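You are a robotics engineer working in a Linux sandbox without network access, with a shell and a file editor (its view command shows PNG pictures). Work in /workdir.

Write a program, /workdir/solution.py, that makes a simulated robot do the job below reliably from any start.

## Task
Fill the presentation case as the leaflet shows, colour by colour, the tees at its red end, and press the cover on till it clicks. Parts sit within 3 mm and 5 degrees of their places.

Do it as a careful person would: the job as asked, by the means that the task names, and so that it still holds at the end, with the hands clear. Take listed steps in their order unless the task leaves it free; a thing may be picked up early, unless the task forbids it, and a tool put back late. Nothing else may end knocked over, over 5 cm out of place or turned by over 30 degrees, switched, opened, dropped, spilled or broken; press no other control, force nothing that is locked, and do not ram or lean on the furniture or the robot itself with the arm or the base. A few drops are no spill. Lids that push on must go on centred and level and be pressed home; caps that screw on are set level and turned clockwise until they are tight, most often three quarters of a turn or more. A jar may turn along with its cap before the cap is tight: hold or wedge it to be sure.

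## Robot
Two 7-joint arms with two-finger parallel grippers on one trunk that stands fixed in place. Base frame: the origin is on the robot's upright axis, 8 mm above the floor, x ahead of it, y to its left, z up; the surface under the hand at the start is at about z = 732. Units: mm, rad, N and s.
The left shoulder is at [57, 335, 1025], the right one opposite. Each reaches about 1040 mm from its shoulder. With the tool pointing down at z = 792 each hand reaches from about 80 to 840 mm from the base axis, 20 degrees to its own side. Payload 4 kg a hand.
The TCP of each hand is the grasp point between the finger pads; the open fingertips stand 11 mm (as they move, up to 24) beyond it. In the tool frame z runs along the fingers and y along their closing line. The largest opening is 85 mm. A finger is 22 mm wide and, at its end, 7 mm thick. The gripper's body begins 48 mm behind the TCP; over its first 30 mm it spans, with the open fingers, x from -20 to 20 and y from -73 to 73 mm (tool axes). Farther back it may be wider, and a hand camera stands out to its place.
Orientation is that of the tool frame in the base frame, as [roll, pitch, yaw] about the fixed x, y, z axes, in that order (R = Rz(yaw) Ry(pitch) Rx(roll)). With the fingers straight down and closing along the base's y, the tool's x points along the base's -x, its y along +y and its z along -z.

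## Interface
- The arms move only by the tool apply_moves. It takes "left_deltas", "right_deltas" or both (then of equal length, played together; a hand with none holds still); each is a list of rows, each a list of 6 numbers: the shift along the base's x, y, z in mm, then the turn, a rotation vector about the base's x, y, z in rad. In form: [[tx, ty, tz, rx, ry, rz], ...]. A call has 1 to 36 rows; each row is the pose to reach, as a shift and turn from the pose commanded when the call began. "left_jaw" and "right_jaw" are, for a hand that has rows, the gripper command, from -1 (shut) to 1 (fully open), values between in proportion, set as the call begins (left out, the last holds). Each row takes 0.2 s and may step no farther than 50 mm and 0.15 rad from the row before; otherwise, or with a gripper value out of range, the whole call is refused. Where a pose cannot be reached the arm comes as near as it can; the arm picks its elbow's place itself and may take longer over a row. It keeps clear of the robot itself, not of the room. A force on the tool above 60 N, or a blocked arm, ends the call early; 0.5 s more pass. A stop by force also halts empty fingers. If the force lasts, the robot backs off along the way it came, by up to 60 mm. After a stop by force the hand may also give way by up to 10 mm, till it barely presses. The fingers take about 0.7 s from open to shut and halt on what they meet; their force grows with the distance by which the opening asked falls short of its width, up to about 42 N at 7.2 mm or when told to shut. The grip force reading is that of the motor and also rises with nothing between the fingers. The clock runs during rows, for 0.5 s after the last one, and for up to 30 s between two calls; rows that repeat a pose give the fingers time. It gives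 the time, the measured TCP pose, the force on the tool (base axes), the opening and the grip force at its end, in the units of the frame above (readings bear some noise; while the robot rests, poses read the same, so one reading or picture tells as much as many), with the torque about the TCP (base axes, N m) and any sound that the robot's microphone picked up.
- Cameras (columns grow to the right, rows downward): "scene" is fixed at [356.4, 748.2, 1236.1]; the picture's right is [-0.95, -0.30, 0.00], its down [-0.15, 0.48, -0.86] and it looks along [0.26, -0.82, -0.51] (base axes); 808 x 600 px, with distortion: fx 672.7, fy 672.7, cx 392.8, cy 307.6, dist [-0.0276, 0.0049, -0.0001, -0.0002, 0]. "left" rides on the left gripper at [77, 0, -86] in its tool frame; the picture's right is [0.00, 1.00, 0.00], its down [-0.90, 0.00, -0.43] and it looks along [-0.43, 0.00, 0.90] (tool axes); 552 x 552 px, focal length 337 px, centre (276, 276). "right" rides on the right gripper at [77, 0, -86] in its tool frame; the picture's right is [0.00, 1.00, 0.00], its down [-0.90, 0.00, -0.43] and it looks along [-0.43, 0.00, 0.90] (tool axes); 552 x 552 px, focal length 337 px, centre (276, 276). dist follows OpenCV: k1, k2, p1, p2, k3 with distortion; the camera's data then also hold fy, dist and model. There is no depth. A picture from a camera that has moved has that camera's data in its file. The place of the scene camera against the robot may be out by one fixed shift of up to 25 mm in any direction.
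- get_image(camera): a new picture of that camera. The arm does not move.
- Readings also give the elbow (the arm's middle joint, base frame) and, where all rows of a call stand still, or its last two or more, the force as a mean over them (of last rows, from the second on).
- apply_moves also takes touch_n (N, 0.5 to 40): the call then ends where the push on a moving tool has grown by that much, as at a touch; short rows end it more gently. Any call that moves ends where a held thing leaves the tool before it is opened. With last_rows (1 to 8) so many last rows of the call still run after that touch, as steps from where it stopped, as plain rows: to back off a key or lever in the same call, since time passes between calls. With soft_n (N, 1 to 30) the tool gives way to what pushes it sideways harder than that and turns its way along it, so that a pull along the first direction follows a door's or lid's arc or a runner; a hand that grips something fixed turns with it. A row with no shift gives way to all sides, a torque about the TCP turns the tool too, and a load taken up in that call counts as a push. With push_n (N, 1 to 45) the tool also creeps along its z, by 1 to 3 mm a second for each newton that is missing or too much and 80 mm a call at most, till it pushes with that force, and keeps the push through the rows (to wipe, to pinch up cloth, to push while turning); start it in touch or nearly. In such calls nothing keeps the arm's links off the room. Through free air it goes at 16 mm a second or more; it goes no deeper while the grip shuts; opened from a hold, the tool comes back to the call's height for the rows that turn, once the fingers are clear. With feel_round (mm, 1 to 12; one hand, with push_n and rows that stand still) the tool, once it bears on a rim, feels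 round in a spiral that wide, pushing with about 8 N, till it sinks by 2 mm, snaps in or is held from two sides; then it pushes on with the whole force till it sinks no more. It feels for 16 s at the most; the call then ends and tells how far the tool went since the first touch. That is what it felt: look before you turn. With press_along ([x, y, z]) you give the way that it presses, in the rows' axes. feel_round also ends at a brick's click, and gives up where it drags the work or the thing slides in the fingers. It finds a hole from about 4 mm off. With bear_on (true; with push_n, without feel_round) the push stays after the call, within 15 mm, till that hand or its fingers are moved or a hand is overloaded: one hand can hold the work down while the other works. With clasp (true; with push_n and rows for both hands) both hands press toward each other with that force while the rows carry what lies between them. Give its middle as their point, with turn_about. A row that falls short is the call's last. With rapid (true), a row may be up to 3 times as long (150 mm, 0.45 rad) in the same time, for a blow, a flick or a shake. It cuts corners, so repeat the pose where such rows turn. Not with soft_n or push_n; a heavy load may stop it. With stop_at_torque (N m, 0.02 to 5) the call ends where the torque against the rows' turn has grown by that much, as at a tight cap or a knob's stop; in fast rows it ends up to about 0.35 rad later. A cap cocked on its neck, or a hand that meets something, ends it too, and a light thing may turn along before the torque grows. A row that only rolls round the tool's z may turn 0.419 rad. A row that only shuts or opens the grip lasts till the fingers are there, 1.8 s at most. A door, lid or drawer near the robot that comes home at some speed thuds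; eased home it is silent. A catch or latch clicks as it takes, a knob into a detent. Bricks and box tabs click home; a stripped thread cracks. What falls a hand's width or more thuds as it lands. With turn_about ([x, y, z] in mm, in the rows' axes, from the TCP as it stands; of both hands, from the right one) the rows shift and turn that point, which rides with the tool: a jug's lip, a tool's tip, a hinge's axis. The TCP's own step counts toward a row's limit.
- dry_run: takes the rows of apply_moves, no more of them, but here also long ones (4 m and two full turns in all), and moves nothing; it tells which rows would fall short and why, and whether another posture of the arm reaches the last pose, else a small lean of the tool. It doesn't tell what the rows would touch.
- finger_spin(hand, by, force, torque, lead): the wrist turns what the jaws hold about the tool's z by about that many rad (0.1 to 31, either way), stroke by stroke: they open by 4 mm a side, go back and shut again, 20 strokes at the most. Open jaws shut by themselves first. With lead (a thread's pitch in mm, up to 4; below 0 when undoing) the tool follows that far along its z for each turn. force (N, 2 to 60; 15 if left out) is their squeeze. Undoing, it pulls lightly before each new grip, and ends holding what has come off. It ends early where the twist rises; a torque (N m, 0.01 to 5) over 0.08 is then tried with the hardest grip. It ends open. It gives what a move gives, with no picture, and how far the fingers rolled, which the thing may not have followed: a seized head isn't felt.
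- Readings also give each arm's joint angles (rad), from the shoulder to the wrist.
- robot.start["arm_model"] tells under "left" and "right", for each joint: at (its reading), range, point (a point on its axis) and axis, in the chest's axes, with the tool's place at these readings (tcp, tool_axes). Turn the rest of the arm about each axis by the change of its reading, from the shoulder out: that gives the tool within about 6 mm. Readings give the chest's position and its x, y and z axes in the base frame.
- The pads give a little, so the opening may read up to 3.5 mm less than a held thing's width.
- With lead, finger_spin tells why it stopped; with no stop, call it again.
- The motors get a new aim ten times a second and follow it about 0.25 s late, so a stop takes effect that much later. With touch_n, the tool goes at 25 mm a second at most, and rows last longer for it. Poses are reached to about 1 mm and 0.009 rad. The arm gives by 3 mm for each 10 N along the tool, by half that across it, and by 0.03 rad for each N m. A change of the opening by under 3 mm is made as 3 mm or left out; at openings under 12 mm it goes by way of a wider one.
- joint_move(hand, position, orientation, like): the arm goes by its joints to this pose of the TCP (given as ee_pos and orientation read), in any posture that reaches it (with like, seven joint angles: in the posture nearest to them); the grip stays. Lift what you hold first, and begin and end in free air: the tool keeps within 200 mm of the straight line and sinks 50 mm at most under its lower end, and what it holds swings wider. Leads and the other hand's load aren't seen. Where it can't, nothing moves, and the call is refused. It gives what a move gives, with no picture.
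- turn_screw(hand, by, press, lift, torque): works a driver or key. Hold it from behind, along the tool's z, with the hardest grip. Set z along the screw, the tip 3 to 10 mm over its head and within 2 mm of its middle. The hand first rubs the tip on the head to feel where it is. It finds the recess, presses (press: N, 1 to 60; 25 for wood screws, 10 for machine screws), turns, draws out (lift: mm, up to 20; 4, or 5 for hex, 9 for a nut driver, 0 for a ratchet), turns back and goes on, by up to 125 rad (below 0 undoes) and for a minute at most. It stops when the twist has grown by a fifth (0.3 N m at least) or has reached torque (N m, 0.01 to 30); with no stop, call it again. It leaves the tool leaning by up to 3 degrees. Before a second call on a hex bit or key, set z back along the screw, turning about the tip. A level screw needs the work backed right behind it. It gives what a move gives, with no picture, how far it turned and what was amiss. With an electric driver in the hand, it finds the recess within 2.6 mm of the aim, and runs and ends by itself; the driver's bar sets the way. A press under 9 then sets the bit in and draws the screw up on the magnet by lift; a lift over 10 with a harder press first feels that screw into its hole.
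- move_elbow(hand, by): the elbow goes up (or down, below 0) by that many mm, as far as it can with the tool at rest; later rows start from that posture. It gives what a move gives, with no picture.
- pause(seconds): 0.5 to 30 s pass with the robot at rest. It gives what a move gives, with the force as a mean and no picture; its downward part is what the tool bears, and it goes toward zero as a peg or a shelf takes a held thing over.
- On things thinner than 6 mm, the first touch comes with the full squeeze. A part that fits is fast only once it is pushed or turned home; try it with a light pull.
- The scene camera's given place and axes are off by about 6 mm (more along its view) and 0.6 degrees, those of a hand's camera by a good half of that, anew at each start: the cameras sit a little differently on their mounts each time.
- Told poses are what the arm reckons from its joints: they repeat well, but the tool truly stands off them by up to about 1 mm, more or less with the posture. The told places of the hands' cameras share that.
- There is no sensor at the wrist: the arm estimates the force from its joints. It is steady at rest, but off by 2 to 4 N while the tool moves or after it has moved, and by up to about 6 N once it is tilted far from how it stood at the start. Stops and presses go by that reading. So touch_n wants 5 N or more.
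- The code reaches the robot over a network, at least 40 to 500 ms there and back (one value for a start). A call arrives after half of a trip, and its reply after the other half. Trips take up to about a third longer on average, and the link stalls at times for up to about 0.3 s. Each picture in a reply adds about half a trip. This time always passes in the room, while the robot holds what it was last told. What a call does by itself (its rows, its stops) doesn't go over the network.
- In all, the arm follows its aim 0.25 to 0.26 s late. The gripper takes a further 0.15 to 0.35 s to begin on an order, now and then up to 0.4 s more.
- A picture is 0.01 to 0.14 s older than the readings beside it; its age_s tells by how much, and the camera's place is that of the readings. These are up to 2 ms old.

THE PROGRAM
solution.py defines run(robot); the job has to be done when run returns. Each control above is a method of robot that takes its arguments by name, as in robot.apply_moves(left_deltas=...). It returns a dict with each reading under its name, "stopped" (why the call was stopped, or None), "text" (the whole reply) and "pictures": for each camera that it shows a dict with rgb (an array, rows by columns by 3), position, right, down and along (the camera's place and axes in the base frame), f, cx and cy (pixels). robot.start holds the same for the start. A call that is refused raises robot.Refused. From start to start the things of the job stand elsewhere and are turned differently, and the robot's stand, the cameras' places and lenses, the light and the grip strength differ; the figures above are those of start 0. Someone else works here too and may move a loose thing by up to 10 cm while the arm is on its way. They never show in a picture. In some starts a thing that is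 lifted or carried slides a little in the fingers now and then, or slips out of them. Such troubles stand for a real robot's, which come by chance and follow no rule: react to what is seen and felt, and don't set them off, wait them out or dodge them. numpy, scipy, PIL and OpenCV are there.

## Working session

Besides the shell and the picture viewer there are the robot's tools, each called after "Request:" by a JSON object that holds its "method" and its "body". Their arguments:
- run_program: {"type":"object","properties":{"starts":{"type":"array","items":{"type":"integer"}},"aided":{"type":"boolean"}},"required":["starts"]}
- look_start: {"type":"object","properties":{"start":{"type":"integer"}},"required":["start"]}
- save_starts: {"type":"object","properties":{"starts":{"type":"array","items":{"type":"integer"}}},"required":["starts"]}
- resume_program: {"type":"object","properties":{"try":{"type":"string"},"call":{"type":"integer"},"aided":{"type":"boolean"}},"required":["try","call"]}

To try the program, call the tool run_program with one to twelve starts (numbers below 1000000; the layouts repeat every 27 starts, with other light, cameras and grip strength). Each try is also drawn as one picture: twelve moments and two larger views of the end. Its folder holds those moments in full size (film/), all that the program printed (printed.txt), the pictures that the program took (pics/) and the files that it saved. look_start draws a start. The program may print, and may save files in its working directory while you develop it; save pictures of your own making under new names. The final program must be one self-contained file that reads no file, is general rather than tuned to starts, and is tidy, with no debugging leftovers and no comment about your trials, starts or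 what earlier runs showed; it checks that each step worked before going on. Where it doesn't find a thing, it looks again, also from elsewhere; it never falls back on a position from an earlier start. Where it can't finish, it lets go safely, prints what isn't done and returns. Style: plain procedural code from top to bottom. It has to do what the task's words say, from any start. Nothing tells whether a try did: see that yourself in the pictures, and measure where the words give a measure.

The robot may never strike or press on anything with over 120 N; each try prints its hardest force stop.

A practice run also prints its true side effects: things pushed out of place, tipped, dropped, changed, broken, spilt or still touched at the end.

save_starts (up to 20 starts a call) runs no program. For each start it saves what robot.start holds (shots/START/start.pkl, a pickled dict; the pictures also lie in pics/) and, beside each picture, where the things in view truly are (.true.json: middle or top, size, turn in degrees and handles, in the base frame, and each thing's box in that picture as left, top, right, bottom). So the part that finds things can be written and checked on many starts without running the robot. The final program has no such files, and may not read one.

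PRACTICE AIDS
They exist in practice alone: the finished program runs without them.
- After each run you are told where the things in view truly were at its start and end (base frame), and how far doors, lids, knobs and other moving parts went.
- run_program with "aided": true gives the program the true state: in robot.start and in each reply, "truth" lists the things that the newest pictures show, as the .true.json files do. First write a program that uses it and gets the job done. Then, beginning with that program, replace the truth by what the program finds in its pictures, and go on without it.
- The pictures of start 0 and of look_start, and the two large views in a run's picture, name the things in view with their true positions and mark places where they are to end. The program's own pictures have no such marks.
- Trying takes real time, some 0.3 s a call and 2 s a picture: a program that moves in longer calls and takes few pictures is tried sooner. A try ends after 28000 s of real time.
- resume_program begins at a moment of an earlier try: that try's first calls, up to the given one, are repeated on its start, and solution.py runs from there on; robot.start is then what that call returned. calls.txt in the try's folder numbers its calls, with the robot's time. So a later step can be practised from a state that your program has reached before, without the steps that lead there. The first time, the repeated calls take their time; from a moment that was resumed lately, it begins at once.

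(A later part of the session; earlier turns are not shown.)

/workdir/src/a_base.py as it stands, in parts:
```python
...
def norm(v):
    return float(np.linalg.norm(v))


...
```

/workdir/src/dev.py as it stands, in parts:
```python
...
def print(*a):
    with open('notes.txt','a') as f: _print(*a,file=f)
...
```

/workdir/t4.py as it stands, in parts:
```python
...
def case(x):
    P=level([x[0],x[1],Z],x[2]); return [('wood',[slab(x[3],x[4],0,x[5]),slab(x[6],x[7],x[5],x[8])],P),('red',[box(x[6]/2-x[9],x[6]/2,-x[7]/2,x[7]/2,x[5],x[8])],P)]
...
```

Request:
{"method": "run_program", "body": {"starts": [212,213,214,215,216,217,218,219,220,221,222,223]}}

```text
start 212: the program ran to its end; ended at 628 s after 276 calls; force stops 0; side effects: none; picture: runs/032_start212/film.png
truly, at the start (base frame, mm): presentation case middle [668.0, -46.0, 764.0], turned 21.0 degrees; green insert middle [475.0, 161.0, 770.0], turned -179.0 degrees; white lake ball middle [799.0, 226.0, 777.0], turned 78.0 degrees; yellow lake ball middle [729.0, 283.0, 777.0], turned 79.0 degrees; white lake ball middle [743.0, 155.0, 777.0], turned 78.0 degrees; orange lake ball middle [736.0, 219.0, 777.0], turned 79.0 degrees; pink lake ball middle [806.0, 161.0, 777.0], turned 77.0 degrees; orange lake ball middle [792.0, 290.0, 777.0], turned 80.0 degrees; pitch mark repairer middle [767.0, -217.0, 780.0], turned -88.0 degrees; red castle tee middle [773.0, -346.0, 772.0], turned -88.0 degrees; blue castle tee middle [763.0, -162.0, 755.0], turned 6.0 degrees; yellow castle tee middle [774.0, -389.0, 778.0], turned -88.0 degrees; pink castle tee middle [771.0, -304.0, 781.0], turned -88.0 degrees; clear cover middle [563.0, -308.0, 794.0], turned 161.0 degrees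; tee block middle [771.0, -303.0, 761.0], turned -88.0 degrees
truly, at the end (base frame, mm): presentation case middle [669.0, -44.0, 764.0], turned 21.0 degrees; green insert middle [670.0, -45.0, 782.0], turned 21.0 degrees; white lake ball middle [680.0, -13.0, 796.0], turned 109.0 degrees; yellow lake ball middle [635.0, -30.0, 796.0], turned 39.0 degrees; white lake ball middle [590.0, -47.0, 796.0], turned 38.0 degrees; orange lake ball middle [608.0, -96.0, 796.0], turned 161.0 degrees; pink lake ball middle [654.0, -79.0, 796.0], turned 48.0 degrees; orange lake ball middle [699.0, -61.0, 796.0], turned 139.0 degrees; pitch mark repairer middle [707.0, 9.0, 789.0], turned -159.0 degrees; red castle tee middle [759.0, -50.0, 782.0], turned -69.0 degrees; blue castle tee middle [749.0, -27.0, 785.0], turned -110.0 degrees; yellow castle tee middle [741.0, -4.0, 787.0], turned -81.0 degrees; pink castle tee middle [732.0, 19.0, 790.0], turned -120.0 degrees; clear cover middle [669.0, -44.0, 806.0], turned -159.0 degrees
The case is filled and its cover has clicked home.

start 213: the program ran to its end; ended at 747 s after 294 calls; force stops 0; side effects: none; picture: runs/032_start213/film.png
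truly, at the start (base frame, mm): presentation case middle [470.0, 12.0, 749.0], turned -27.0 degrees; green insert middle [506.0, 272.0, 755.0], turned 158.0 degrees; white lake ball middle [779.0, 248.0, 762.0], turned 74.0 degrees; yellow lake ball middle [711.0, 311.0, 762.0], turned 73.0 degrees; white lake ball middle [715.0, 181.0, 762.0], turned 74.0 degrees; orange lake ball middle [713.0, 246.0, 762.0], turned 74.0 degrees; pink lake ball middle [780.0, 183.0, 762.0], turned 75.0 degrees; orange lake ball middle [777.0, 313.0, 762.0], turned 72.0 degrees; pitch mark repairer middle [680.0, -221.0, 764.0], turned -109.0 degrees; red castle tee middle [819.0, -295.0, 741.0], turned -180.0 degrees; blue castle tee middle [749.0, -81.0, 741.0], turned -156.0 degrees; yellow castle tee middle [626.0, -379.0, 762.0], turned -109.0 degrees; pink castle tee middle [653.0, -301.0, 765.0], turned -109.0 degrees; clear cover middle [458.0, -265.0, 778.0], turned 111.0 degrees; tee block middle [653.0, -301.0, 747.0], turned -109.0 degrees
truly, at the end (base frame, mm): presentation case middle [471.0, 14.0, 749.0], turned -28.0 degrees; green insert middle [471.0, 15.0, 766.0], turned -28.0 degrees; white lake ball middle [501.0, 28.0, 780.0], turned 26.0 degrees; yellow lake ball middle [459.0, 50.0, 780.0], turned 26.0 degrees; white lake ball middle [418.0, 72.0, 780.0], turned 26.0 degrees; orange lake ball middle [394.0, 27.0, 780.0], turned 25.0 degrees; pink lake ball middle [436.0, 5.0, 780.0], turned 78.0 degrees; orange lake ball middle [477.0, -17.0, 780.0], turned -165.0 degrees; pitch mark repairer middle [534.0, 22.0, 774.0], turned -28.0 degrees; red castle tee middle [523.0, -53.0, 766.0], turned -4.0 degrees; blue castle tee middle [534.0, -32.0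, 769.0], turned 64.0 degrees; yellow castle tee middle [546.0, -11.0, 772.0], turned 2.0 degrees; pink castle tee middle [557.0, 10.0, 775.0], turned -67.0 degrees; clear cover middle [471.0, 14.0, 789.0], turned 152.0 degrees; tee block middle [653.0, -301.0, 747.0], turned -109.0 degrees
The case is filled and its cover has clicked home.

start 214: the program ran to its end; ended at 727 s after 308 calls; force stops 0; side effects: none; picture: runs/032_start214/film.png
truly, at the start (base frame, mm): presentation case middle [495.0, -13.0, 759.0], turned -180.0 degrees; green insert middle [420.0, 245.0, 764.0], turned -83.0 degrees; white lake ball middle [694.0, 294.0, 771.0], turned 88.0 degrees; yellow lake ball middle [615.0, 342.0, 771.0], turned 88.0 degrees; white lake ball middle [652.0, 211.0, 771.0], turned 88.0 degrees; orange lake ball middle [633.0, 276.0, 771.0], turned 88.0 degrees; pink lake ball middle [713.0, 229.0, 771.0], turned 88.0 degrees; orange lake ball middle [675.0, 359.0, 771.0], turned 88.0 degrees; pitch mark repairer middle [702.0, -115.0, 774.0], turned -83.0 degrees; red castle tee middle [643.0, -269.0, 750.0], turned 48.0 degrees; blue castle tee middle [682.0, -176.0, 750.0], turned -166.0 degrees; yellow castle tee middle [722.0, -285.0, 772.0], turned -83.0 degrees; pink castle tee middle [712.0, -201.0, 775.0], turned -83.0 degrees; clear cover middle [461.0, -252.0, 788.0], turned -171.0 degrees; ball rest middle [664.0, 285.0, 749.0], turned -74.0 degrees; tee block middle [712.0, -201.0, 756.0], turned -83.0 degrees
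truly, at the end (base frame, mm): presentation case middle [494.0, -10.0, 759.0], turned -180.0 degrees; green insert middle [494.0, -10.0, 776.0], turned 180.0 degrees; white lake ball middle [472.0, -36.0, 790.0], turned 38.0 degrees; yellow lake ball middle [520.0, -36.0, 790.0], turned 49.0 degrees; white lake ball middle [568.0, -37.0, 790.0], turned 59.0 degrees; orange lake ball middle [569.0, 15.0, 790.0], turned -123.0 degrees; pink lake ball middle [521.0, 15.0, 790.0], turned 97.0 degrees; orange lake ball middle [473.0, 16.0, 790.0], turned 79.0 degrees; pitch mark repairer middle [439.0, -47.0, 784.0], turned -180.0 degrees; red castle tee middle [412.0, 28.0, 776.0], turned 20.0 degrees; blue castle tee middle [413.0, 2.0, 779.0], turned 122.0 degrees; yellow castle tee middle [413.0, -22.0, 782.0], turned -50.0 degrees; pink castle tee middle [413.0, -47.0, 785.0], turned -71.0 degrees; clear cover middle [494.0, -10.0, 800.0], turned -180.0 degrees; ball rest middle [664.0, 285.0, 749.0], turned -74.0 degrees
The case is filled and its cover has clicked home.

start 215: the program ran to its end; ended at 709 s after 309 calls; force stops 0; side effects: none; picture: runs/032_start215/film.png
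truly, at the start (base frame, mm): presentation case middle [607.0, -114.0, 747.0], turned 179.0 degrees; green insert middle [421.0, 189.0, 753.0], turned -54.0 degrees; white lake ball middle [729.0, 221.0, 760.0], turned 77.0 degrees; yellow lake ball middle [661.0, 281.0, 760.0], turned 82.0 degrees; white lake ball middle [673.0, 149.0, 760.0], turned 72.0 degrees; orange lake ball middle [667.0, 215.0, 760.0], turned 77.0 degrees; pink lake ball middle [735.0, 155.0, 760.0], turned 79.0 degrees; orange lake ball middle [723.0, 286.0, 760.0], turned 76.0 degrees; pitch mark repairer middle [743.0, -223.0, 763.0], turned -87.0 degrees; red castle tee middle [784.0, -281.0, 739.0], turned 175.0 degrees; blue castle tee middle [623.0, -253.0, 739.0], turned -2.0 degrees; yellow castle tee middle [753.0, -390.0, 761.0], turned -87.0 degrees; pink castle tee middle [748.0, -307.0, 763.0], turned -87.0 degrees; clear cover middle [568.0, -422.0, 776.0], turned -108.0 degrees; tee block middle [748.0, -307.0, 745.0], turned -87.0 degrees
truly, at the end (base frame, mm): presentation case middle [607.0, -113.0, 747.0], turned 180.0 degrees; green insert middle [608.0, -113.0, 764.0], turned 180.0 degrees; white lake ball middle [587.0, -138.0, 778.0], turned 28.0 degrees; yellow lake ball middle [634.0, -138.0, 778.0], turned -178.0 degrees; white lake ball middle [681.0, -138.0, 778.0], turned 63.0 degrees; orange lake ball middle [681.0, -87.0, 778.0], turned 56.0 degrees; pink lake ball middle [634.0, -87.0, 778.0], turned 98.0 degrees; orange lake ball middle [587.0, -87.0, 778.0], turned 55.0 degrees; pitch mark repairer middle [555.0, -148.0, 772.0], turned -1.0 degrees; red castle tee middle [529.0, -76.0, 764.0], turned 20.0 degrees; blue castle tee middle [528.0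, -101.0, 767.0], turned 109.0 degrees; yellow castle tee middle [529.0, -124.0, 770.0], turned -101.0 degrees; pink castle tee middle [529.0, -149.0, 773.0], turned 32.0 degrees; clear cover middle [607.0, -113.0, 788.0], turned 0.0 degrees
The case is filled and its cover has clicked home.

start 216: the program ran to its end; ended at 682 s after 292 calls; force stops 0; side effects: none; picture: runs/032_start216/film.png
truly, at the start (base frame, mm): presentation case middle [502.0, -27.0, 747.0], turned -76.0 degrees; green insert middle [507.0, 278.0, 752.0], turned -84.0 degrees; white lake ball middle [734.0, 282.0, 759.0], turned 87.0 degrees; yellow lake ball middle [657.0, 328.0, 759.0], turned 86.0 degrees; white lake ball middle [689.0, 205.0, 759.0], turned 87.0 degrees; orange lake ball middle [673.0, 266.0, 759.0], turned 87.0 degrees; pink lake ball middle [750.0, 220.0, 759.0], turned 84.0 degrees; orange lake ball middle [718.0, 344.0, 759.0], turned 89.0 degrees; pitch mark repairer middle [739.0, -124.0, 762.0], turned -78.0 degrees; red castle tee middle [672.0, -226.0, 738.0], turned 151.0 degrees; blue castle tee middle [679.0, -167.0, 738.0], turned -112.0 degrees; yellow castle tee middle [775.0, -292.0, 760.0], turned -78.0 degrees; pink castle tee middle [758.0, -209.0, 763.0], turned -78.0 degrees; clear cover middle [497.0, -330.0, 776.0], turned -121.0 degrees; ball rest middle [703.0, 274.0, 737.0], turned -76.0 degrees
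truly, at the end (base frame, mm): presentation case middle [503.0, -29.0, 747.0], turned -76.0 degrees; green insert middle [504.0, -28.0, 764.0], turned -76.0 degrees; white lake ball middle [534.0, -42.0, 778.0], turned 110.0 degrees; yellow lake ball middle [523.0, 5.0, 778.0], turned 38.0 degrees; white lake ball middle [511.0, 52.0, 778.0], turned 51.0 degrees; orange lake ball middle [461.0, 39.0, 778.0], turned 140.0 degrees; pink lake ball middle [472.0, -8.0, 778.0], turned 27.0 degrees; orange lake ball middle [483.0, -54.0, 778.0], turned 52.0 degrees; pitch mark repairer middle [552.0, -71.0, 772.0], turned -76.0 degrees; red castle tee middle [486.0, -116.0, 764.0], turned 102.0 degrees; blue castle tee middle [511.0, -109.0, 767.0], turned 14.0 degrees; yellow castle tee middle [535.0, -103.0, 770.0], turned -8.0 degrees; pink castle tee middle [559.0, -98.0, 773.0], turned -26.0 degrees; clear cover middle [503.0, -29.0, 788.0], turned -76.0 degrees
The case is filled and its cover has clicked home.

start 217: the program ran to its end; ended at 638 s after 295 calls; force stops 0; side effects: none; picture: runs/032_start217/film.png
truly, at the start (base frame, mm): presentation case middle [462.0, -91.0, 764.0], turned 155.0 degrees; green insert middle [420.0, 186.0, 770.0], turned -40.0 degrees; white lake ball middle [766.0, 217.0, 776.0], turned 85.0 degrees; yellow lake ball middle [687.0, 265.0, 776.0], turned 81.0 degrees; white lake ball middle [716.0, 139.0, 776.0], turned 90.0 degrees; orange lake ball middle [702.0, 202.0, 776.0], turned 85.0 degrees; pink lake ball middle [780.0, 153.0, 776.0], turned 80.0 degrees; orange lake ball middle [751.0, 280.0, 776.0], turned 90.0 degrees; pitch mark repairer middle [762.0, -224.0, 780.0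], turned -101.0 degrees; red castle tee middle [603.0, -265.0, 755.0], turned 23.0 degrees; blue castle tee middle [658.0, -260.0, 755.0], turned 141.0 degrees; yellow castle tee middle [730.0, -397.0, 778.0], turned -101.0 degrees; pink castle tee middle [745.0, -311.0, 781.0], turned -101.0 degrees; clear cover middle [388.0, -339.0, 794.0], turned 157.0 degrees; tee block middle [745.0, -311.0, 761.0], turned -101.0 degrees; ball rest middle [734.0, 209.0, 754.0], turned -77.0 degrees
truly, at the end (base frame, mm): presentation case middle [463.0, -89.0, 764.0], turned 155.0 degrees; green insert middle [463.0, -90.0, 782.0], turned 155.0 degrees; white lake ball middle [432.0, -105.0, 796.0], turned 20.0 degrees; yellow lake ball middle [476.0, -126.0, 796.0], turned 36.0 degrees; white lake ball middle [521.0, -147.0, 796.0], turned 34.0 degrees; orange lake ball middle [544.0, -98.0, 796.0], turned 40.0 degrees; pink lake ball middle [499.0, -77.0, 796.0], turned 86.0 degrees; orange lake ball middle [454.0, -56.0, 796.0], turned -135.0 degrees; pitch mark repairer middle [397.0, -100.0, 790.0], turned 155.0 degrees; red castle tee middle [404.0, -20.0, 782.0], turned -39.0 degrees; blue castle tee middle [392.0, -43.0, 785.0], turned 64.0 degrees; yellow castle tee middle [382.0, -66.0, 788.0], turned -132.0 degrees; pink castle tee middle [371.0, -89.0, 791.0], turned -46.0 degrees; clear cover middle [463.0, -89.0, 806.0], turned 155.0 degrees
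The case is filled and its cover has clicked home.

start 218: the program ran to its end; ended at 708 s after 304 calls; force stops 0; side effects: none; picture: runs/032_start218/film.png
truly, at the start (base frame, mm): presentation case middle [530.0, 79.0, 758.0], turned -175.0 degrees; green insert middle [409.0, 259.0, 764.0], turned 10.0 degrees; white lake ball middle [737.0, 351.0, 771.0], turned 70.0 degrees; yellow lake ball middle [675.0, 418.0, 771.0], turned 63.0 degrees; white lake ball middle [669.0, 290.0, 771.0], turned 76.0 degrees; orange lake ball middle [672.0, 354.0, 771.0], turned 70.0 degrees; pink lake ball middle [735.0, 287.0, 771.0], turned 63.0 degrees; orange lake ball middle [740.0, 415.0, 771.0], turned 76.0 degrees; pitch mark repairer middle [733.0, -93.0, 774.0], turned -93.0 degrees; red castle tee middle [651.0, -138.0, 749.0], turned 155.0 degrees; blue castle tee middle [729.0, 23.0, 749.0], turned -53.0 degrees; yellow castle tee middle [723.0, -270.0, 772.0], turned -93.0 degrees; pink castle tee middle [728.0, -182.0, 775.0], turned -93.0 degrees; clear cover middle [494.0, -211.0, 788.0], turned 59.0 degrees; tee block middle [728.0, -182.0, 755.0], turned -93.0 degrees; ball rest middle [705.0, 353.0, 748.0], turned -92.0 degrees
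truly, at the end (base frame, mm): presentation case middle [530.0, 81.0, 758.0], turned -175.0 degrees; green insert middle [531.0, 80.0, 776.0], turned -175.0 degrees; white lake ball middle [512.0, 51.0, 790.0], turned 26.0 degrees; yellow lake ball middle [561.0, 56.0, 790.0], turned 28.0 degrees; white lake ball middle [611.0, 60.0, 790.0], turned 62.0 degrees; orange lake ball middle [606.0, 114.0, 790.0], turned 15.0 degrees; pink lake ball middle [556.0, 109.0, 790.0], turned 59.0 degrees; orange lake ball middle [507.0, 105.0, 790.0], turned 32.0 degrees; pitch mark repairer middle [479.0, 37.0, 784.0], turned -174.0 degrees; red castle tee middle [445.0, 110.0, 776.0], turned 5.0 degrees; blue castle tee middle [447.0, 85.0, 779.0], turned 96.0 degrees; yellow castle tee middle [449.0, 59.0, 782.0], turned 55.0 degrees; pink castle tee middle [452.0, 33.0, 785.0], turned -55.0 degrees; clear cover middle [530.0, 81.0, 801.0], turned 5.0 degrees; ball rest middle [705.0, 353.0, 748.0], turned -92.0 degrees
Trying again: the cover is not where it was
The case is filled and its cover has clicked home.

start 219: the program ran to its end; ended at 731 s after 326 calls; force stops 0; side effects: none; picture: runs/032_start219/film.png
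truly, at the start (base frame, mm): presentation case middle [505.0, -58.0, 754.0], turned -115.0 degrees; green insert middle [466.0, 265.0, 760.0], turned -161.0 degrees; white lake ball middle [764.0, 259.0, 766.0], turned 60.0 degrees; yellow lake ball middle [714.0, 337.0, 766.0], turned 56.0 degrees; white lake ball middle [686.0, 211.0, 766.0], turned 64.0 degrees; orange lake ball middle [699.0, 274.0, 766.0], turned 60.0 degrees; pink lake ball middle [750.0, 197.0, 766.0], turned 65.0 degrees; orange lake ball middle [778.0, 322.0, 766.0], turned 53.0 degrees; pitch mark repairer middle [704.0, -214.0, 769.0], turned -89.0 degrees; red castle tee middle [785.0, -288.0, 746.0], turned -9.0 degrees; blue castle tee middle [657.0, -121.0, 746.0], turned 115.0 degrees; yellow castle tee middle [707.0, -382.0, 768.0], turned -89.0 degrees; pink castle tee middle [706.0, -299.0, 770.0], turned -89.0 degrees; clear cover middle [436.0, -325.0, 783.0], turned -168.0 degrees
truly, at the end (base frame, mm): presentation case middle [503.0, -58.0, 754.0], turned -114.0 degrees; green insert middle [504.0, -58.0, 771.0], turned -114.0 degrees; white lake ball middle [519.0, -87.0, 785.0], turned 67.0 degrees; yellow lake ball middle [538.0, -44.0, 785.0], turned 1.0 degrees; white lake ball middle [557.0, -1.0, 785.0], turned 19.0 degrees; orange lake ball middle [511.0, 19.0, 785.0], turned 135.0 degrees; pink lake ball middle [492.0, -23.0, 785.0], turned 21.0 degrees; orange lake ball middle [472.0, -66.0, 785.0], turned -22.0 degrees; pitch mark repairer middle [515.0, -120.0, 779.0], turned -115.0 degrees; red castle tee middle [438.0, -115.0, 771.0], turned 66.0 degrees; blue castle tee middle [461.0, -125.0, 774.0], turned -24.0 degrees; yellow castle tee middle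 [483.0, -134.0, 777.0], turned -14.0 degrees; pink castle tee middle [505.0, -145.0, 780.0], turned -44.0 degrees; clear cover middle [503.0, -58.0, 795.0], turned -115.0 degrees; tee block middle [706.0, -298.0, 751.0], turned -89.0 degrees
Trying again: the insert didn't go home
Trying again: the insert is not where it was
The case is filled and its cover has clicked home.

start 220: the program ran to its end; ended at 666 s after 306 calls; force stops 0; side effects: none; picture: runs/032_start220/film.png
truly, at the start (base frame, mm): presentation case middle [521.0, -55.0, 761.0], turned -119.0 degrees; green insert middle [475.0, 174.0, 767.0], turned -7.0 degrees; white lake ball middle [786.0, 200.0, 774.0], turned 69.0 degrees; yellow lake ball middle [722.0, 271.0, 774.0], turned 70.0 degrees; white lake ball middle [715.0, 136.0, 774.0], turned 68.0 degrees; orange lake ball middle [719.0, 203.0, 774.0], turned 69.0 degrees; pink lake ball middle [782.0, 132.0, 774.0], turned 70.0 degrees; orange lake ball middle [789.0, 267.0, 774.0], turned 68.0 degrees; pitch mark repairer middle [720.0, -216.0, 777.0], turned -95.0 degrees; red castle tee middle [751.0, -303.0, 752.0], turned 7.0 degrees; blue castle tee middle [732.0, -155.0, 752.0], turned 0.0 degrees; yellow castle tee middle [706.0, -394.0, 775.0], turned -95.0 degrees; pink castle tee middle [713.0, -306.0, 778.0], turned -95.0 degrees; clear cover middle [541.0, -362.0, 792.0], turned -67.0 degrees; tee block middle [713.0, -305.0, 758.0], turned -95.0 degrees; ball rest middle [752.0, 202.0, 751.0], turned -93.0 degrees
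truly, at the end (base frame, mm): presentation case middle [521.0, -57.0, 761.0], turned -118.0 degrees; green insert middle [522.0, -57.0, 779.0], turned -118.0 degrees; white lake ball middle [535.0, -89.0, 794.0], turned 0.0 degrees; yellow lake ball middle [559.0, -45.0, 794.0], turned 23.0 degrees; white lake ball middle [582.0, -1.0, 794.0], turned 40.0 degrees; orange lake ball middle [535.0, 24.0, 794.0], turned 30.0 degrees; pink lake ball middle [511.0, -20.0, 794.0], turned 22.0 degrees; orange lake ball middle [488.0, -64.0, 794.0], turned 0.0 degrees; pitch mark repairer middle [529.0, -124.0, 787.0], turned -118.0 degrees; red castle tee middle [448.0, -112.0, 779.0], turned 40.0 degrees; blue castle tee middle [471.0, -124.0, 782.0], turned -29.0 degrees; yellow castle tee middle [493.0, -137.0, 785.0], turned -47.0 degrees; pink castle tee middle [516.0, -149.0, 788.0], turned -48.0 degrees; clear cover middle [521.0, -57.0, 804.0], turned 62.0 degrees; tee block middle [713.0, -305.0, 758.0], turned -95.0 degrees
The case is filled and its cover has clicked home.

start 221: the program ran to its end; ended at 721 s after 295 calls; force stops 0; side effects: none; picture: runs/032_start221/film.png
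truly, at the start (base frame, mm): presentation case middle [626.0, -63.0, 763.0], turned 103.0 degrees; green insert middle [424.0, 164.0, 768.0], turned 176.0 degrees; white lake ball middle [753.0, 208.0, 775.0], turned 87.0 degrees; yellow lake ball middle [672.0, 253.0, 775.0], turned 81.0 degrees; white lake ball middle [704.0, 130.0, 775.0], turned 92.0 degrees; orange lake ball middle [688.0, 192.0, 775.0], turned 87.0 degrees; pink lake ball middle [768.0, 147.0, 775.0], turned 94.0 degrees; orange lake ball middle [736.0, 270.0, 775.0], turned 79.0 degrees; pitch mark repairer middle [697.0, -329.0, 778.0], turned -94.0 degrees; red castle tee middle [751.0, -417.0, 754.0], turned -126.0 degrees; blue castle tee middle [765.0, -298.0, 754.0], turned 37.0 degrees; yellow castle tee middle [684.0, -493.0, 776.0], turned -94.0 degrees; pink castle tee middle [691.0, -412.0, 779.0], turned -94.0 degrees; clear cover middle [500.0, -401.0, 791.0], turned -64.0 degrees; tee block middle [691.0, -411.0, 760.0], turned -94.0 degrees; ball rest middle [720.0, 200.0, 754.0], turned -76.0 degrees
truly, at the end (base frame, mm): presentation case middle [625.0, -59.0, 763.0], turned 103.0 degrees; green insert middle [626.0, -58.0, 780.0], turned 104.0 degrees; white lake ball middle [597.0, -44.0, 793.0], turned 48.0 degrees; yellow lake ball middle [608.0, -89.0, 793.0], turned 64.0 degrees; white lake ball middle [618.0, -134.0, 793.0], turned 177.0 degrees; orange lake ball middle [667.0, -122.0, 793.0], turned -109.0 degrees; pink lake ball middle [656.0, -77.0, 793.0], turned 87.0 degrees; orange lake ball middle [645.0, -32.0, 793.0], turned -158.0 degrees; pitch mark repairer middle [579.0, -15.0, 787.0], turned -77.0 degrees; red castle tee middle [643.0, 26.0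, 780.0], turned 103.0 degrees; blue castle tee middle [619.0, 21.0, 782.0], turned 14.0 degrees; yellow castle tee middle [595.0, 15.0, 785.0], turned -8.0 degrees; pink castle tee middle [572.0, 10.0, 788.0], turned -37.0 degrees; clear cover middle [625.0, -59.0, 802.0], turned -76.0 degrees; tee block middle [691.0, -411.0, 760.0], turned -94.0 degrees
The case is filled and its cover has clicked home.

start 222: the program ran to its end; ended at 759 s after 332 calls; force stops 0; side effects: none; picture: runs/032_start222/film.png
truly, at the start (base frame, mm): presentation case middle [562.0, 41.0, 764.0], turned -168.0 degrees; green insert middle [479.0, 379.0, 770.0], turned 66.0 degrees; white lake ball middle [728.0, 291.0, 776.0], turned 86.0 degrees; yellow lake ball middle [652.0, 337.0, 776.0], turned 84.0 degrees; white lake ball middle [683.0, 214.0, 776.0], turned 88.0 degrees; orange lake ball middle [667.0, 275.0, 776.0], turned 86.0 degrees; pink lake ball middle [744.0, 229.0, 776.0], turned 84.0 degrees; orange lake ball middle [713.0, 352.0, 776.0], turned 89.0 degrees; pitch mark repairer middle [724.0, -141.0, 779.0], turned -87.0 degrees; yellow castle tee middle [733.0, -317.0, 778.0], turned -87.0 degrees; pink castle tee middle [729.0, -230.0, 780.0], turned -87.0 degrees; clear cover middle [585.0, -285.0, 794.0], turned -66.0 degrees; ball rest middle [698.0, 283.0, 754.0], turned -76.0 degrees
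truly, at the end (base frame, mm): presentation case middle [564.0, 43.0, 764.0], turned -168.0 degrees; green insert middle [565.0, 43.0, 781.0], turned -168.0 degrees; white lake ball middle [549.0, 12.0, 796.0], turned 108.0 degrees; yellow lake ball middle [598.0, 23.0, 796.0], turned 38.0 degrees; white lake ball middle [646.0, 33.0, 796.0], turned 100.0 degrees; orange lake ball middle [635.0, 85.0, 796.0], turned -11.0 degrees; pink lake ball middle [586.0, 75.0, 796.0], turned 36.0 degrees; orange lake ball middle [538.0, 64.0, 796.0], turned 70.0 degrees; pitch mark repairer middle [519.0, -5.0, 789.0], turned 12.0 degrees; red castle tee middle [476.0, 62.0, 781.0], turned 143.0 degrees; blue castle tee middle [480.0, 38.0, 784.0], turned 103.0 degrees; yellow castle tee middle [486.0, 13.0, 787.0], turned -146.0 degrees; pink castle tee middle [492.0, -12.0, 790.0], turned -38.0 degrees; clear cover middle [564.0, 43.0, 806.0], turned 12.0 degrees
Trying again: the blue tee is not where it was
The case is filled and its cover has clicked home.

start 223: the program ran to its end; ended at 757 s after 322 calls; force stops 0; side effects: none; picture: runs/032_start223/film.png
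truly, at the start (base frame, mm): presentation case middle [526.0, -9.0, 748.0], turned 158.0 degrees; green insert middle [438.0, 289.0, 754.0], turned 153.0 degrees; white lake ball middle [755.0, 314.0, 761.0], turned 83.0 degrees; yellow lake ball middle [677.0, 364.0, 761.0], turned 78.0 degrees; white lake ball middle [700.0, 239.0, 761.0], turned 88.0 degrees; orange lake ball middle [689.0, 302.0, 761.0], turned 83.0 degrees; pink lake ball middle [767.0, 252.0, 761.0], turned 83.0 degrees; orange lake ball middle [743.0, 377.0, 761.0], turned 83.0 degrees; pitch mark repairer middle [727.0, -174.0, 764.0], turned -77.0 degrees; blue castle tee middle [876.0, -217.0, 739.0], turned 167.0 degrees; yellow castle tee middle [766.0, -345.0, 762.0], turned -77.0 degrees; pink castle tee middle [747.0, -261.0, 765.0], turned -77.0 degrees; clear cover middle [563.0, -292.0, 779.0], turned 55.0 degrees; ball rest middle [722.0, 308.0, 739.0], turned -79.0 degrees; tee block middle [747.0, -260.0, 746.0], turned -77.0 degrees
truly, at the end (base frame, mm): presentation case middle [527.0, -8.0, 748.0], turned 158.0 degrees; green insert middle [527.0, -9.0, 766.0], turned 158.0 degrees; white lake ball middle [497.0, -26.0, 781.0], turned 12.0 degrees; yellow lake ball middle [543.0, -44.0, 781.0], turned 37.0 degrees; white lake ball middle [589.0, -62.0, 781.0], turned 36.0 degrees; orange lake ball middle [608.0, -13.0, 781.0], turned 40.0 degrees; pink lake ball middle [563.0, 5.0, 781.0], turned 72.0 degrees; orange lake ball middle [517.0, 23.0, 781.0], turned 42.0 degrees; pitch mark repairer middle [463.0, -23.0, 774.0], turned -21.0 degrees; red castle tee middle [465.0, 56.0, 766.0], turned -1.0 degrees; blue castle tee middle [455.0, 33.0, 769.0], turned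 82.0 degrees; yellow castle tee middle [446.0, 10.0, 772.0], turned 68.0 degrees; pink castle tee middle [437.0, -14.0, 775.0], turned -22.0 degrees; clear cover middle [527.0, -8.0, 791.0], turned -22.0 degrees
Trying again: the blue tee is not where it was
The case is filled and its cover has clicked home.
```

```bash
cd /workdir && cat > tmp/m32.py <<'EOF'
import numpy as np
# case(x,y,z,yaw), insert, white,yellow,white,orange,pink,orange, repairer(yaw), red, blue, yellow, pink, cover(yaw)
D={
212:[(669,-44,764,21),(670,-45,782,21),(680,-13,796),(635,-30,796),(590,-47,796),(608,-96,796),(654,-79,796),(699,-61,796),(707,9,789,-159),(759,-50,782),(749,-27,785),(741,-4,787),(732,19,790),(669,-44,806,-159)],
213:[(471,14,749,-28),(471,15,766,-28),(501,28,780),(459,50,780),(418,72,780),(394,27,780),(436,5,780),(477,-17,780),(534,22,774,-28),(523,-53,766),(534,-32,769),(546,-11,772),(557,10,775),(471,14,789,152)],
214:[(494,-10,759,-180),(494,-10,776,180),(472,-36,790),(520,-36,790),(568,-37,790),(569,15,790),(521,15,790),(473,16,790),(439,-47,784,-180),(412,28,776),(413,2,779),(413,-22,782),(413,-47,785),(494,-10,800,-180)],
215:[(607,-113,747,180),(608,-113,764,180),(587,-138,778),(634,-138,778),(681,-138,778),(681,-87,778),(634,-87,778),(587,-87,778),(555,-148,772,-1),(529,-76,764),(528,-101,767),(529,-124,770),(529,-149,773),(607,-113,788,0)],
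216:[(503,-29,747,-76),(504,-28,764,-76),(534,-42,778),(523,5,778),(511,52,778),(461,39,778),(472,-8,778),(483,-54,778),(552,-71,772,-76),(486,-116,764),(511,-109,767),(535,-103,770),(559,-98,773),(503,-29,788,-76)],
217:[(463,-89,764,155),(463,-90,782,155),(432,-105,796),(476,-126,796),(521,-147,796),(544,-98,796),(499,-77,796),(454,-56,796),(397,-100,790,155),(404,-20,782),(392,-43,785),(382,-66,788),(371,-89,791),(463,-89,806,155)],
218:[(530,81,758,-175),(531,80,776,-175),(512,51,790),(561,56,790),(611,60,790),(606,114,790),(556,109,790),(507,105,790),(479,37,784,-174),(445,110,776),(447,85,779),(449,59,782),(452,33,785),(530,81,801,5)],
219:[(503,-58,754,-114),(504,-58,771,-114),(519,-87,785),(538,-44,785),(557,-1,785),(511,19,785),(492,-23,785),(472,-66,785),(515,-120,779,-115),(438,-115,771),(461,-125,774),(483,-134,777),(505,-145,780),(503,-58,795,-115)],
220:[(521,-57,761,-118),(522,-57,779,-118),(535,-89,794),(559,-45,794),(582,-1,794),(535,24,794),(511,-20,794),(488,-64,794),(529,-124,787,-118),(448,-112,779),(471,-124,782),(493,-137,785),(516,-149,788),(521,-57,804,62)],
221:[(625,-59,763,103),(626,-58,780,104),(597,-44,793),(608,-89,793),(618,-134,793),(667,-122,793),(656,-77,793),(645,-32,793),(579,-15,787,-77),(643,26,780),(619,21,782),(595,15,785),(572,10,788),(625,-59,802,-76)],
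222:[(564,43,764,-168),(565,43,781,-168),(549,12,796),(598,23,796),(646,33,796),(635,85,796),(586,75,796),(538,64,796),(519,-5,789,12),(476,62,781),(480,38,784),(486,13,787),(492,-12,790),(564,43,806,12)],
223:[(527,-8,748,158),(527,-9,766,158),(497,-26,781),(543,-44,781),(589,-62,781),(608,-13,781),(563,5,781),(517,23,781),(463,-23,774,-21),(465,56,766),(455,33,769),(446,10,772),(437,-14,775),(527,-8,791,-22)],
}
N=np.array([(0,0),(22,27),(-28,27),(-78,27),(-78,-27),(-28,-27),(22,-27),(56,38),(84,-39),(84,-13),(84,13),(84,39),(0,0)],float)
for s,d in D.items():
    c=np.array(d[0][:3],float); P=np.array([p[:3] for p in d[1:]],float)-c
    a=np.radians(d[0][3]); R=np.array([[np.cos(a),-np.sin(a)],[np.sin(a),np.cos(a)]])
    L=P[:,:2]@R; k=(L*N).sum()/(N*N).sum(); e=np.linalg.norm(L-k*N,axis=1)
    w=lambda x,m:(x+m/2)%m-m/2
    print(s,'scale %.3f max off %.1f'%(k,e.max()),'yaw ins/rep/cover',w(d[1][3]-d[0][3],360),w(d[8][3]-d[0][3],180),w(d[13][3]-d[0][3],180),'z/k',np.round(P[[0,1,7,8,9,10,11,12],2]/k,1))
EOF
python3 tmp/m32.py
python3 - <<'EOF'
from PIL import Image
import glob
ims=[]
for b,ss in (('031',range(200,212)),('032',range(212,224))):
    M=Image.new('RGB',(4*480,3*360))
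    for i,s in enumerate(ss):
        fs=sorted(glob.glob(f'/workdir/runs/{b}_start{s}/film/*'))
        if i==0: print(fs)
        f=[x for x in fs if 'left' not in x and 'right' not in x]
        M.paste(Image.open(f[11] if len(f)>11 else f[-1]).convert('RGB').crop((140,100,808,600)).resize((480,360)),((i%4)*480,(i//4)*360))
    M.save(f'/workdir/tmp/end{b}.png')
EOF
```

```text
212 scale 0.966 max off 1.5 yaw ins/rep/cover 0.0 0.0 0.0 z/k [18.6 33.1 25.9 18.6 21.7 23.8 26.9 43.5]
213 scale 0.933 max off 1.9 yaw ins/rep/cover 0.0 0.0 0.0 z/k [18.2 33.2 26.8 18.2 21.4 24.7 27.9 42.9]
214 scale 0.964 max off 1.5 yaw ins/rep/cover 0.0 0.0 0.0 z/k [17.6 32.2 25.9 17.6 20.8 23.9 27.  42.5]
215 scale 0.936 max off 1.3 yaw ins/rep/cover 0.0 -1.0 0.0 z/k [18.2 33.1 26.7 18.2 21.4 24.6 27.8 43.8]
216 scale 0.961 max off 2.2 yaw ins/rep/cover 0.0 0.0 0.0 z/k [17.7 32.3 26.  17.7 20.8 23.9 27.1 42.7]
217 scale 0.990 max off 1.3 yaw ins/rep/cover 0.0 0.0 0.0 z/k [18.2 32.3 26.3 18.2 21.2 24.2 27.3 42.4]
218 scale 0.990 max off 2.7 yaw ins/rep/cover 0.0 1.0 0.0 z/k [18.2 32.3 26.3 18.2 21.2 24.2 27.3 43.4]
219 scale 0.937 max off 1.6 yaw ins/rep/cover 0.0 -1.0 -1.0 z/k [18.1 33.1 26.7 18.1 21.3 24.6 27.8 43.8]
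220 scale 0.994 max off 1.3 yaw ins/rep/cover 0.0 0.0 0.0 z/k [18.1 33.2 26.2 18.1 21.1 24.1 27.2 43.3]
221 scale 0.932 max off 2.4 yaw ins/rep/cover 1.0 0.0 1.0 z/k [18.2 32.2 25.8 18.2 20.4 23.6 26.8 41.9]
222 scale 0.986 max off 1.7 yaw ins/rep/cover 0.0 0.0 0.0 z/k [17.2 32.5 25.4 17.2 20.3 23.3 26.4 42.6]
223 scale 0.977 max off 2.1 yaw ins/rep/cover 0.0 1.0 0.0 z/k [18.4 33.8 26.6 18.4 21.5 24.6 27.6 44. ]
['/workdir/runs/031_start200/film/00_0s.png', '/workdir/runs/031_start200/film/01_26s.png', '/workdir/runs/031_start200/film/02_79s.png', '/workdir/runs/031_start200/film/03_102s.png', '/workdir/runs/031_start200/film/04_134s.png', '/workdir/runs/031_start200/film/05_169s.png', '/workdir/runs/031_start200/film/06_240s.png', '/workdir/runs/031_start200/film/07_299s.png', '/workdir/runs/031_start200/film/08_372s.png', '/workdir/runs/031_start200/film/09_465s.png', '/workdir/runs/031_start200/film/10_645s.png', '/workdir/runs/031_start200/film/11_733s.png']
['/workdir/runs/032_start212/film/00_0s.png', '/workdir/runs/032_start212/film/01_22s.png', '/workdir/runs/032_start212/film/02_47s.png', '/workdir/runs/032_start212/film/03_92s.png', '/workdir/runs/032_start212/film/04_124s.png', '/workdir/runs/032_start212/film/05_159s.png', '/workdir/runs/032_start212/film/06_205s.png', '/workdir/runs/032_start212/film/07_261s.png', '/workdir/runs/032_start212/film/08_327s.png', '/workdir/runs/032_start212/film/09_412s.png', '/workdir/runs/032_start212/film/10_515s.png', '/workdir/runs/032_start212/film/11_628s.png']
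```

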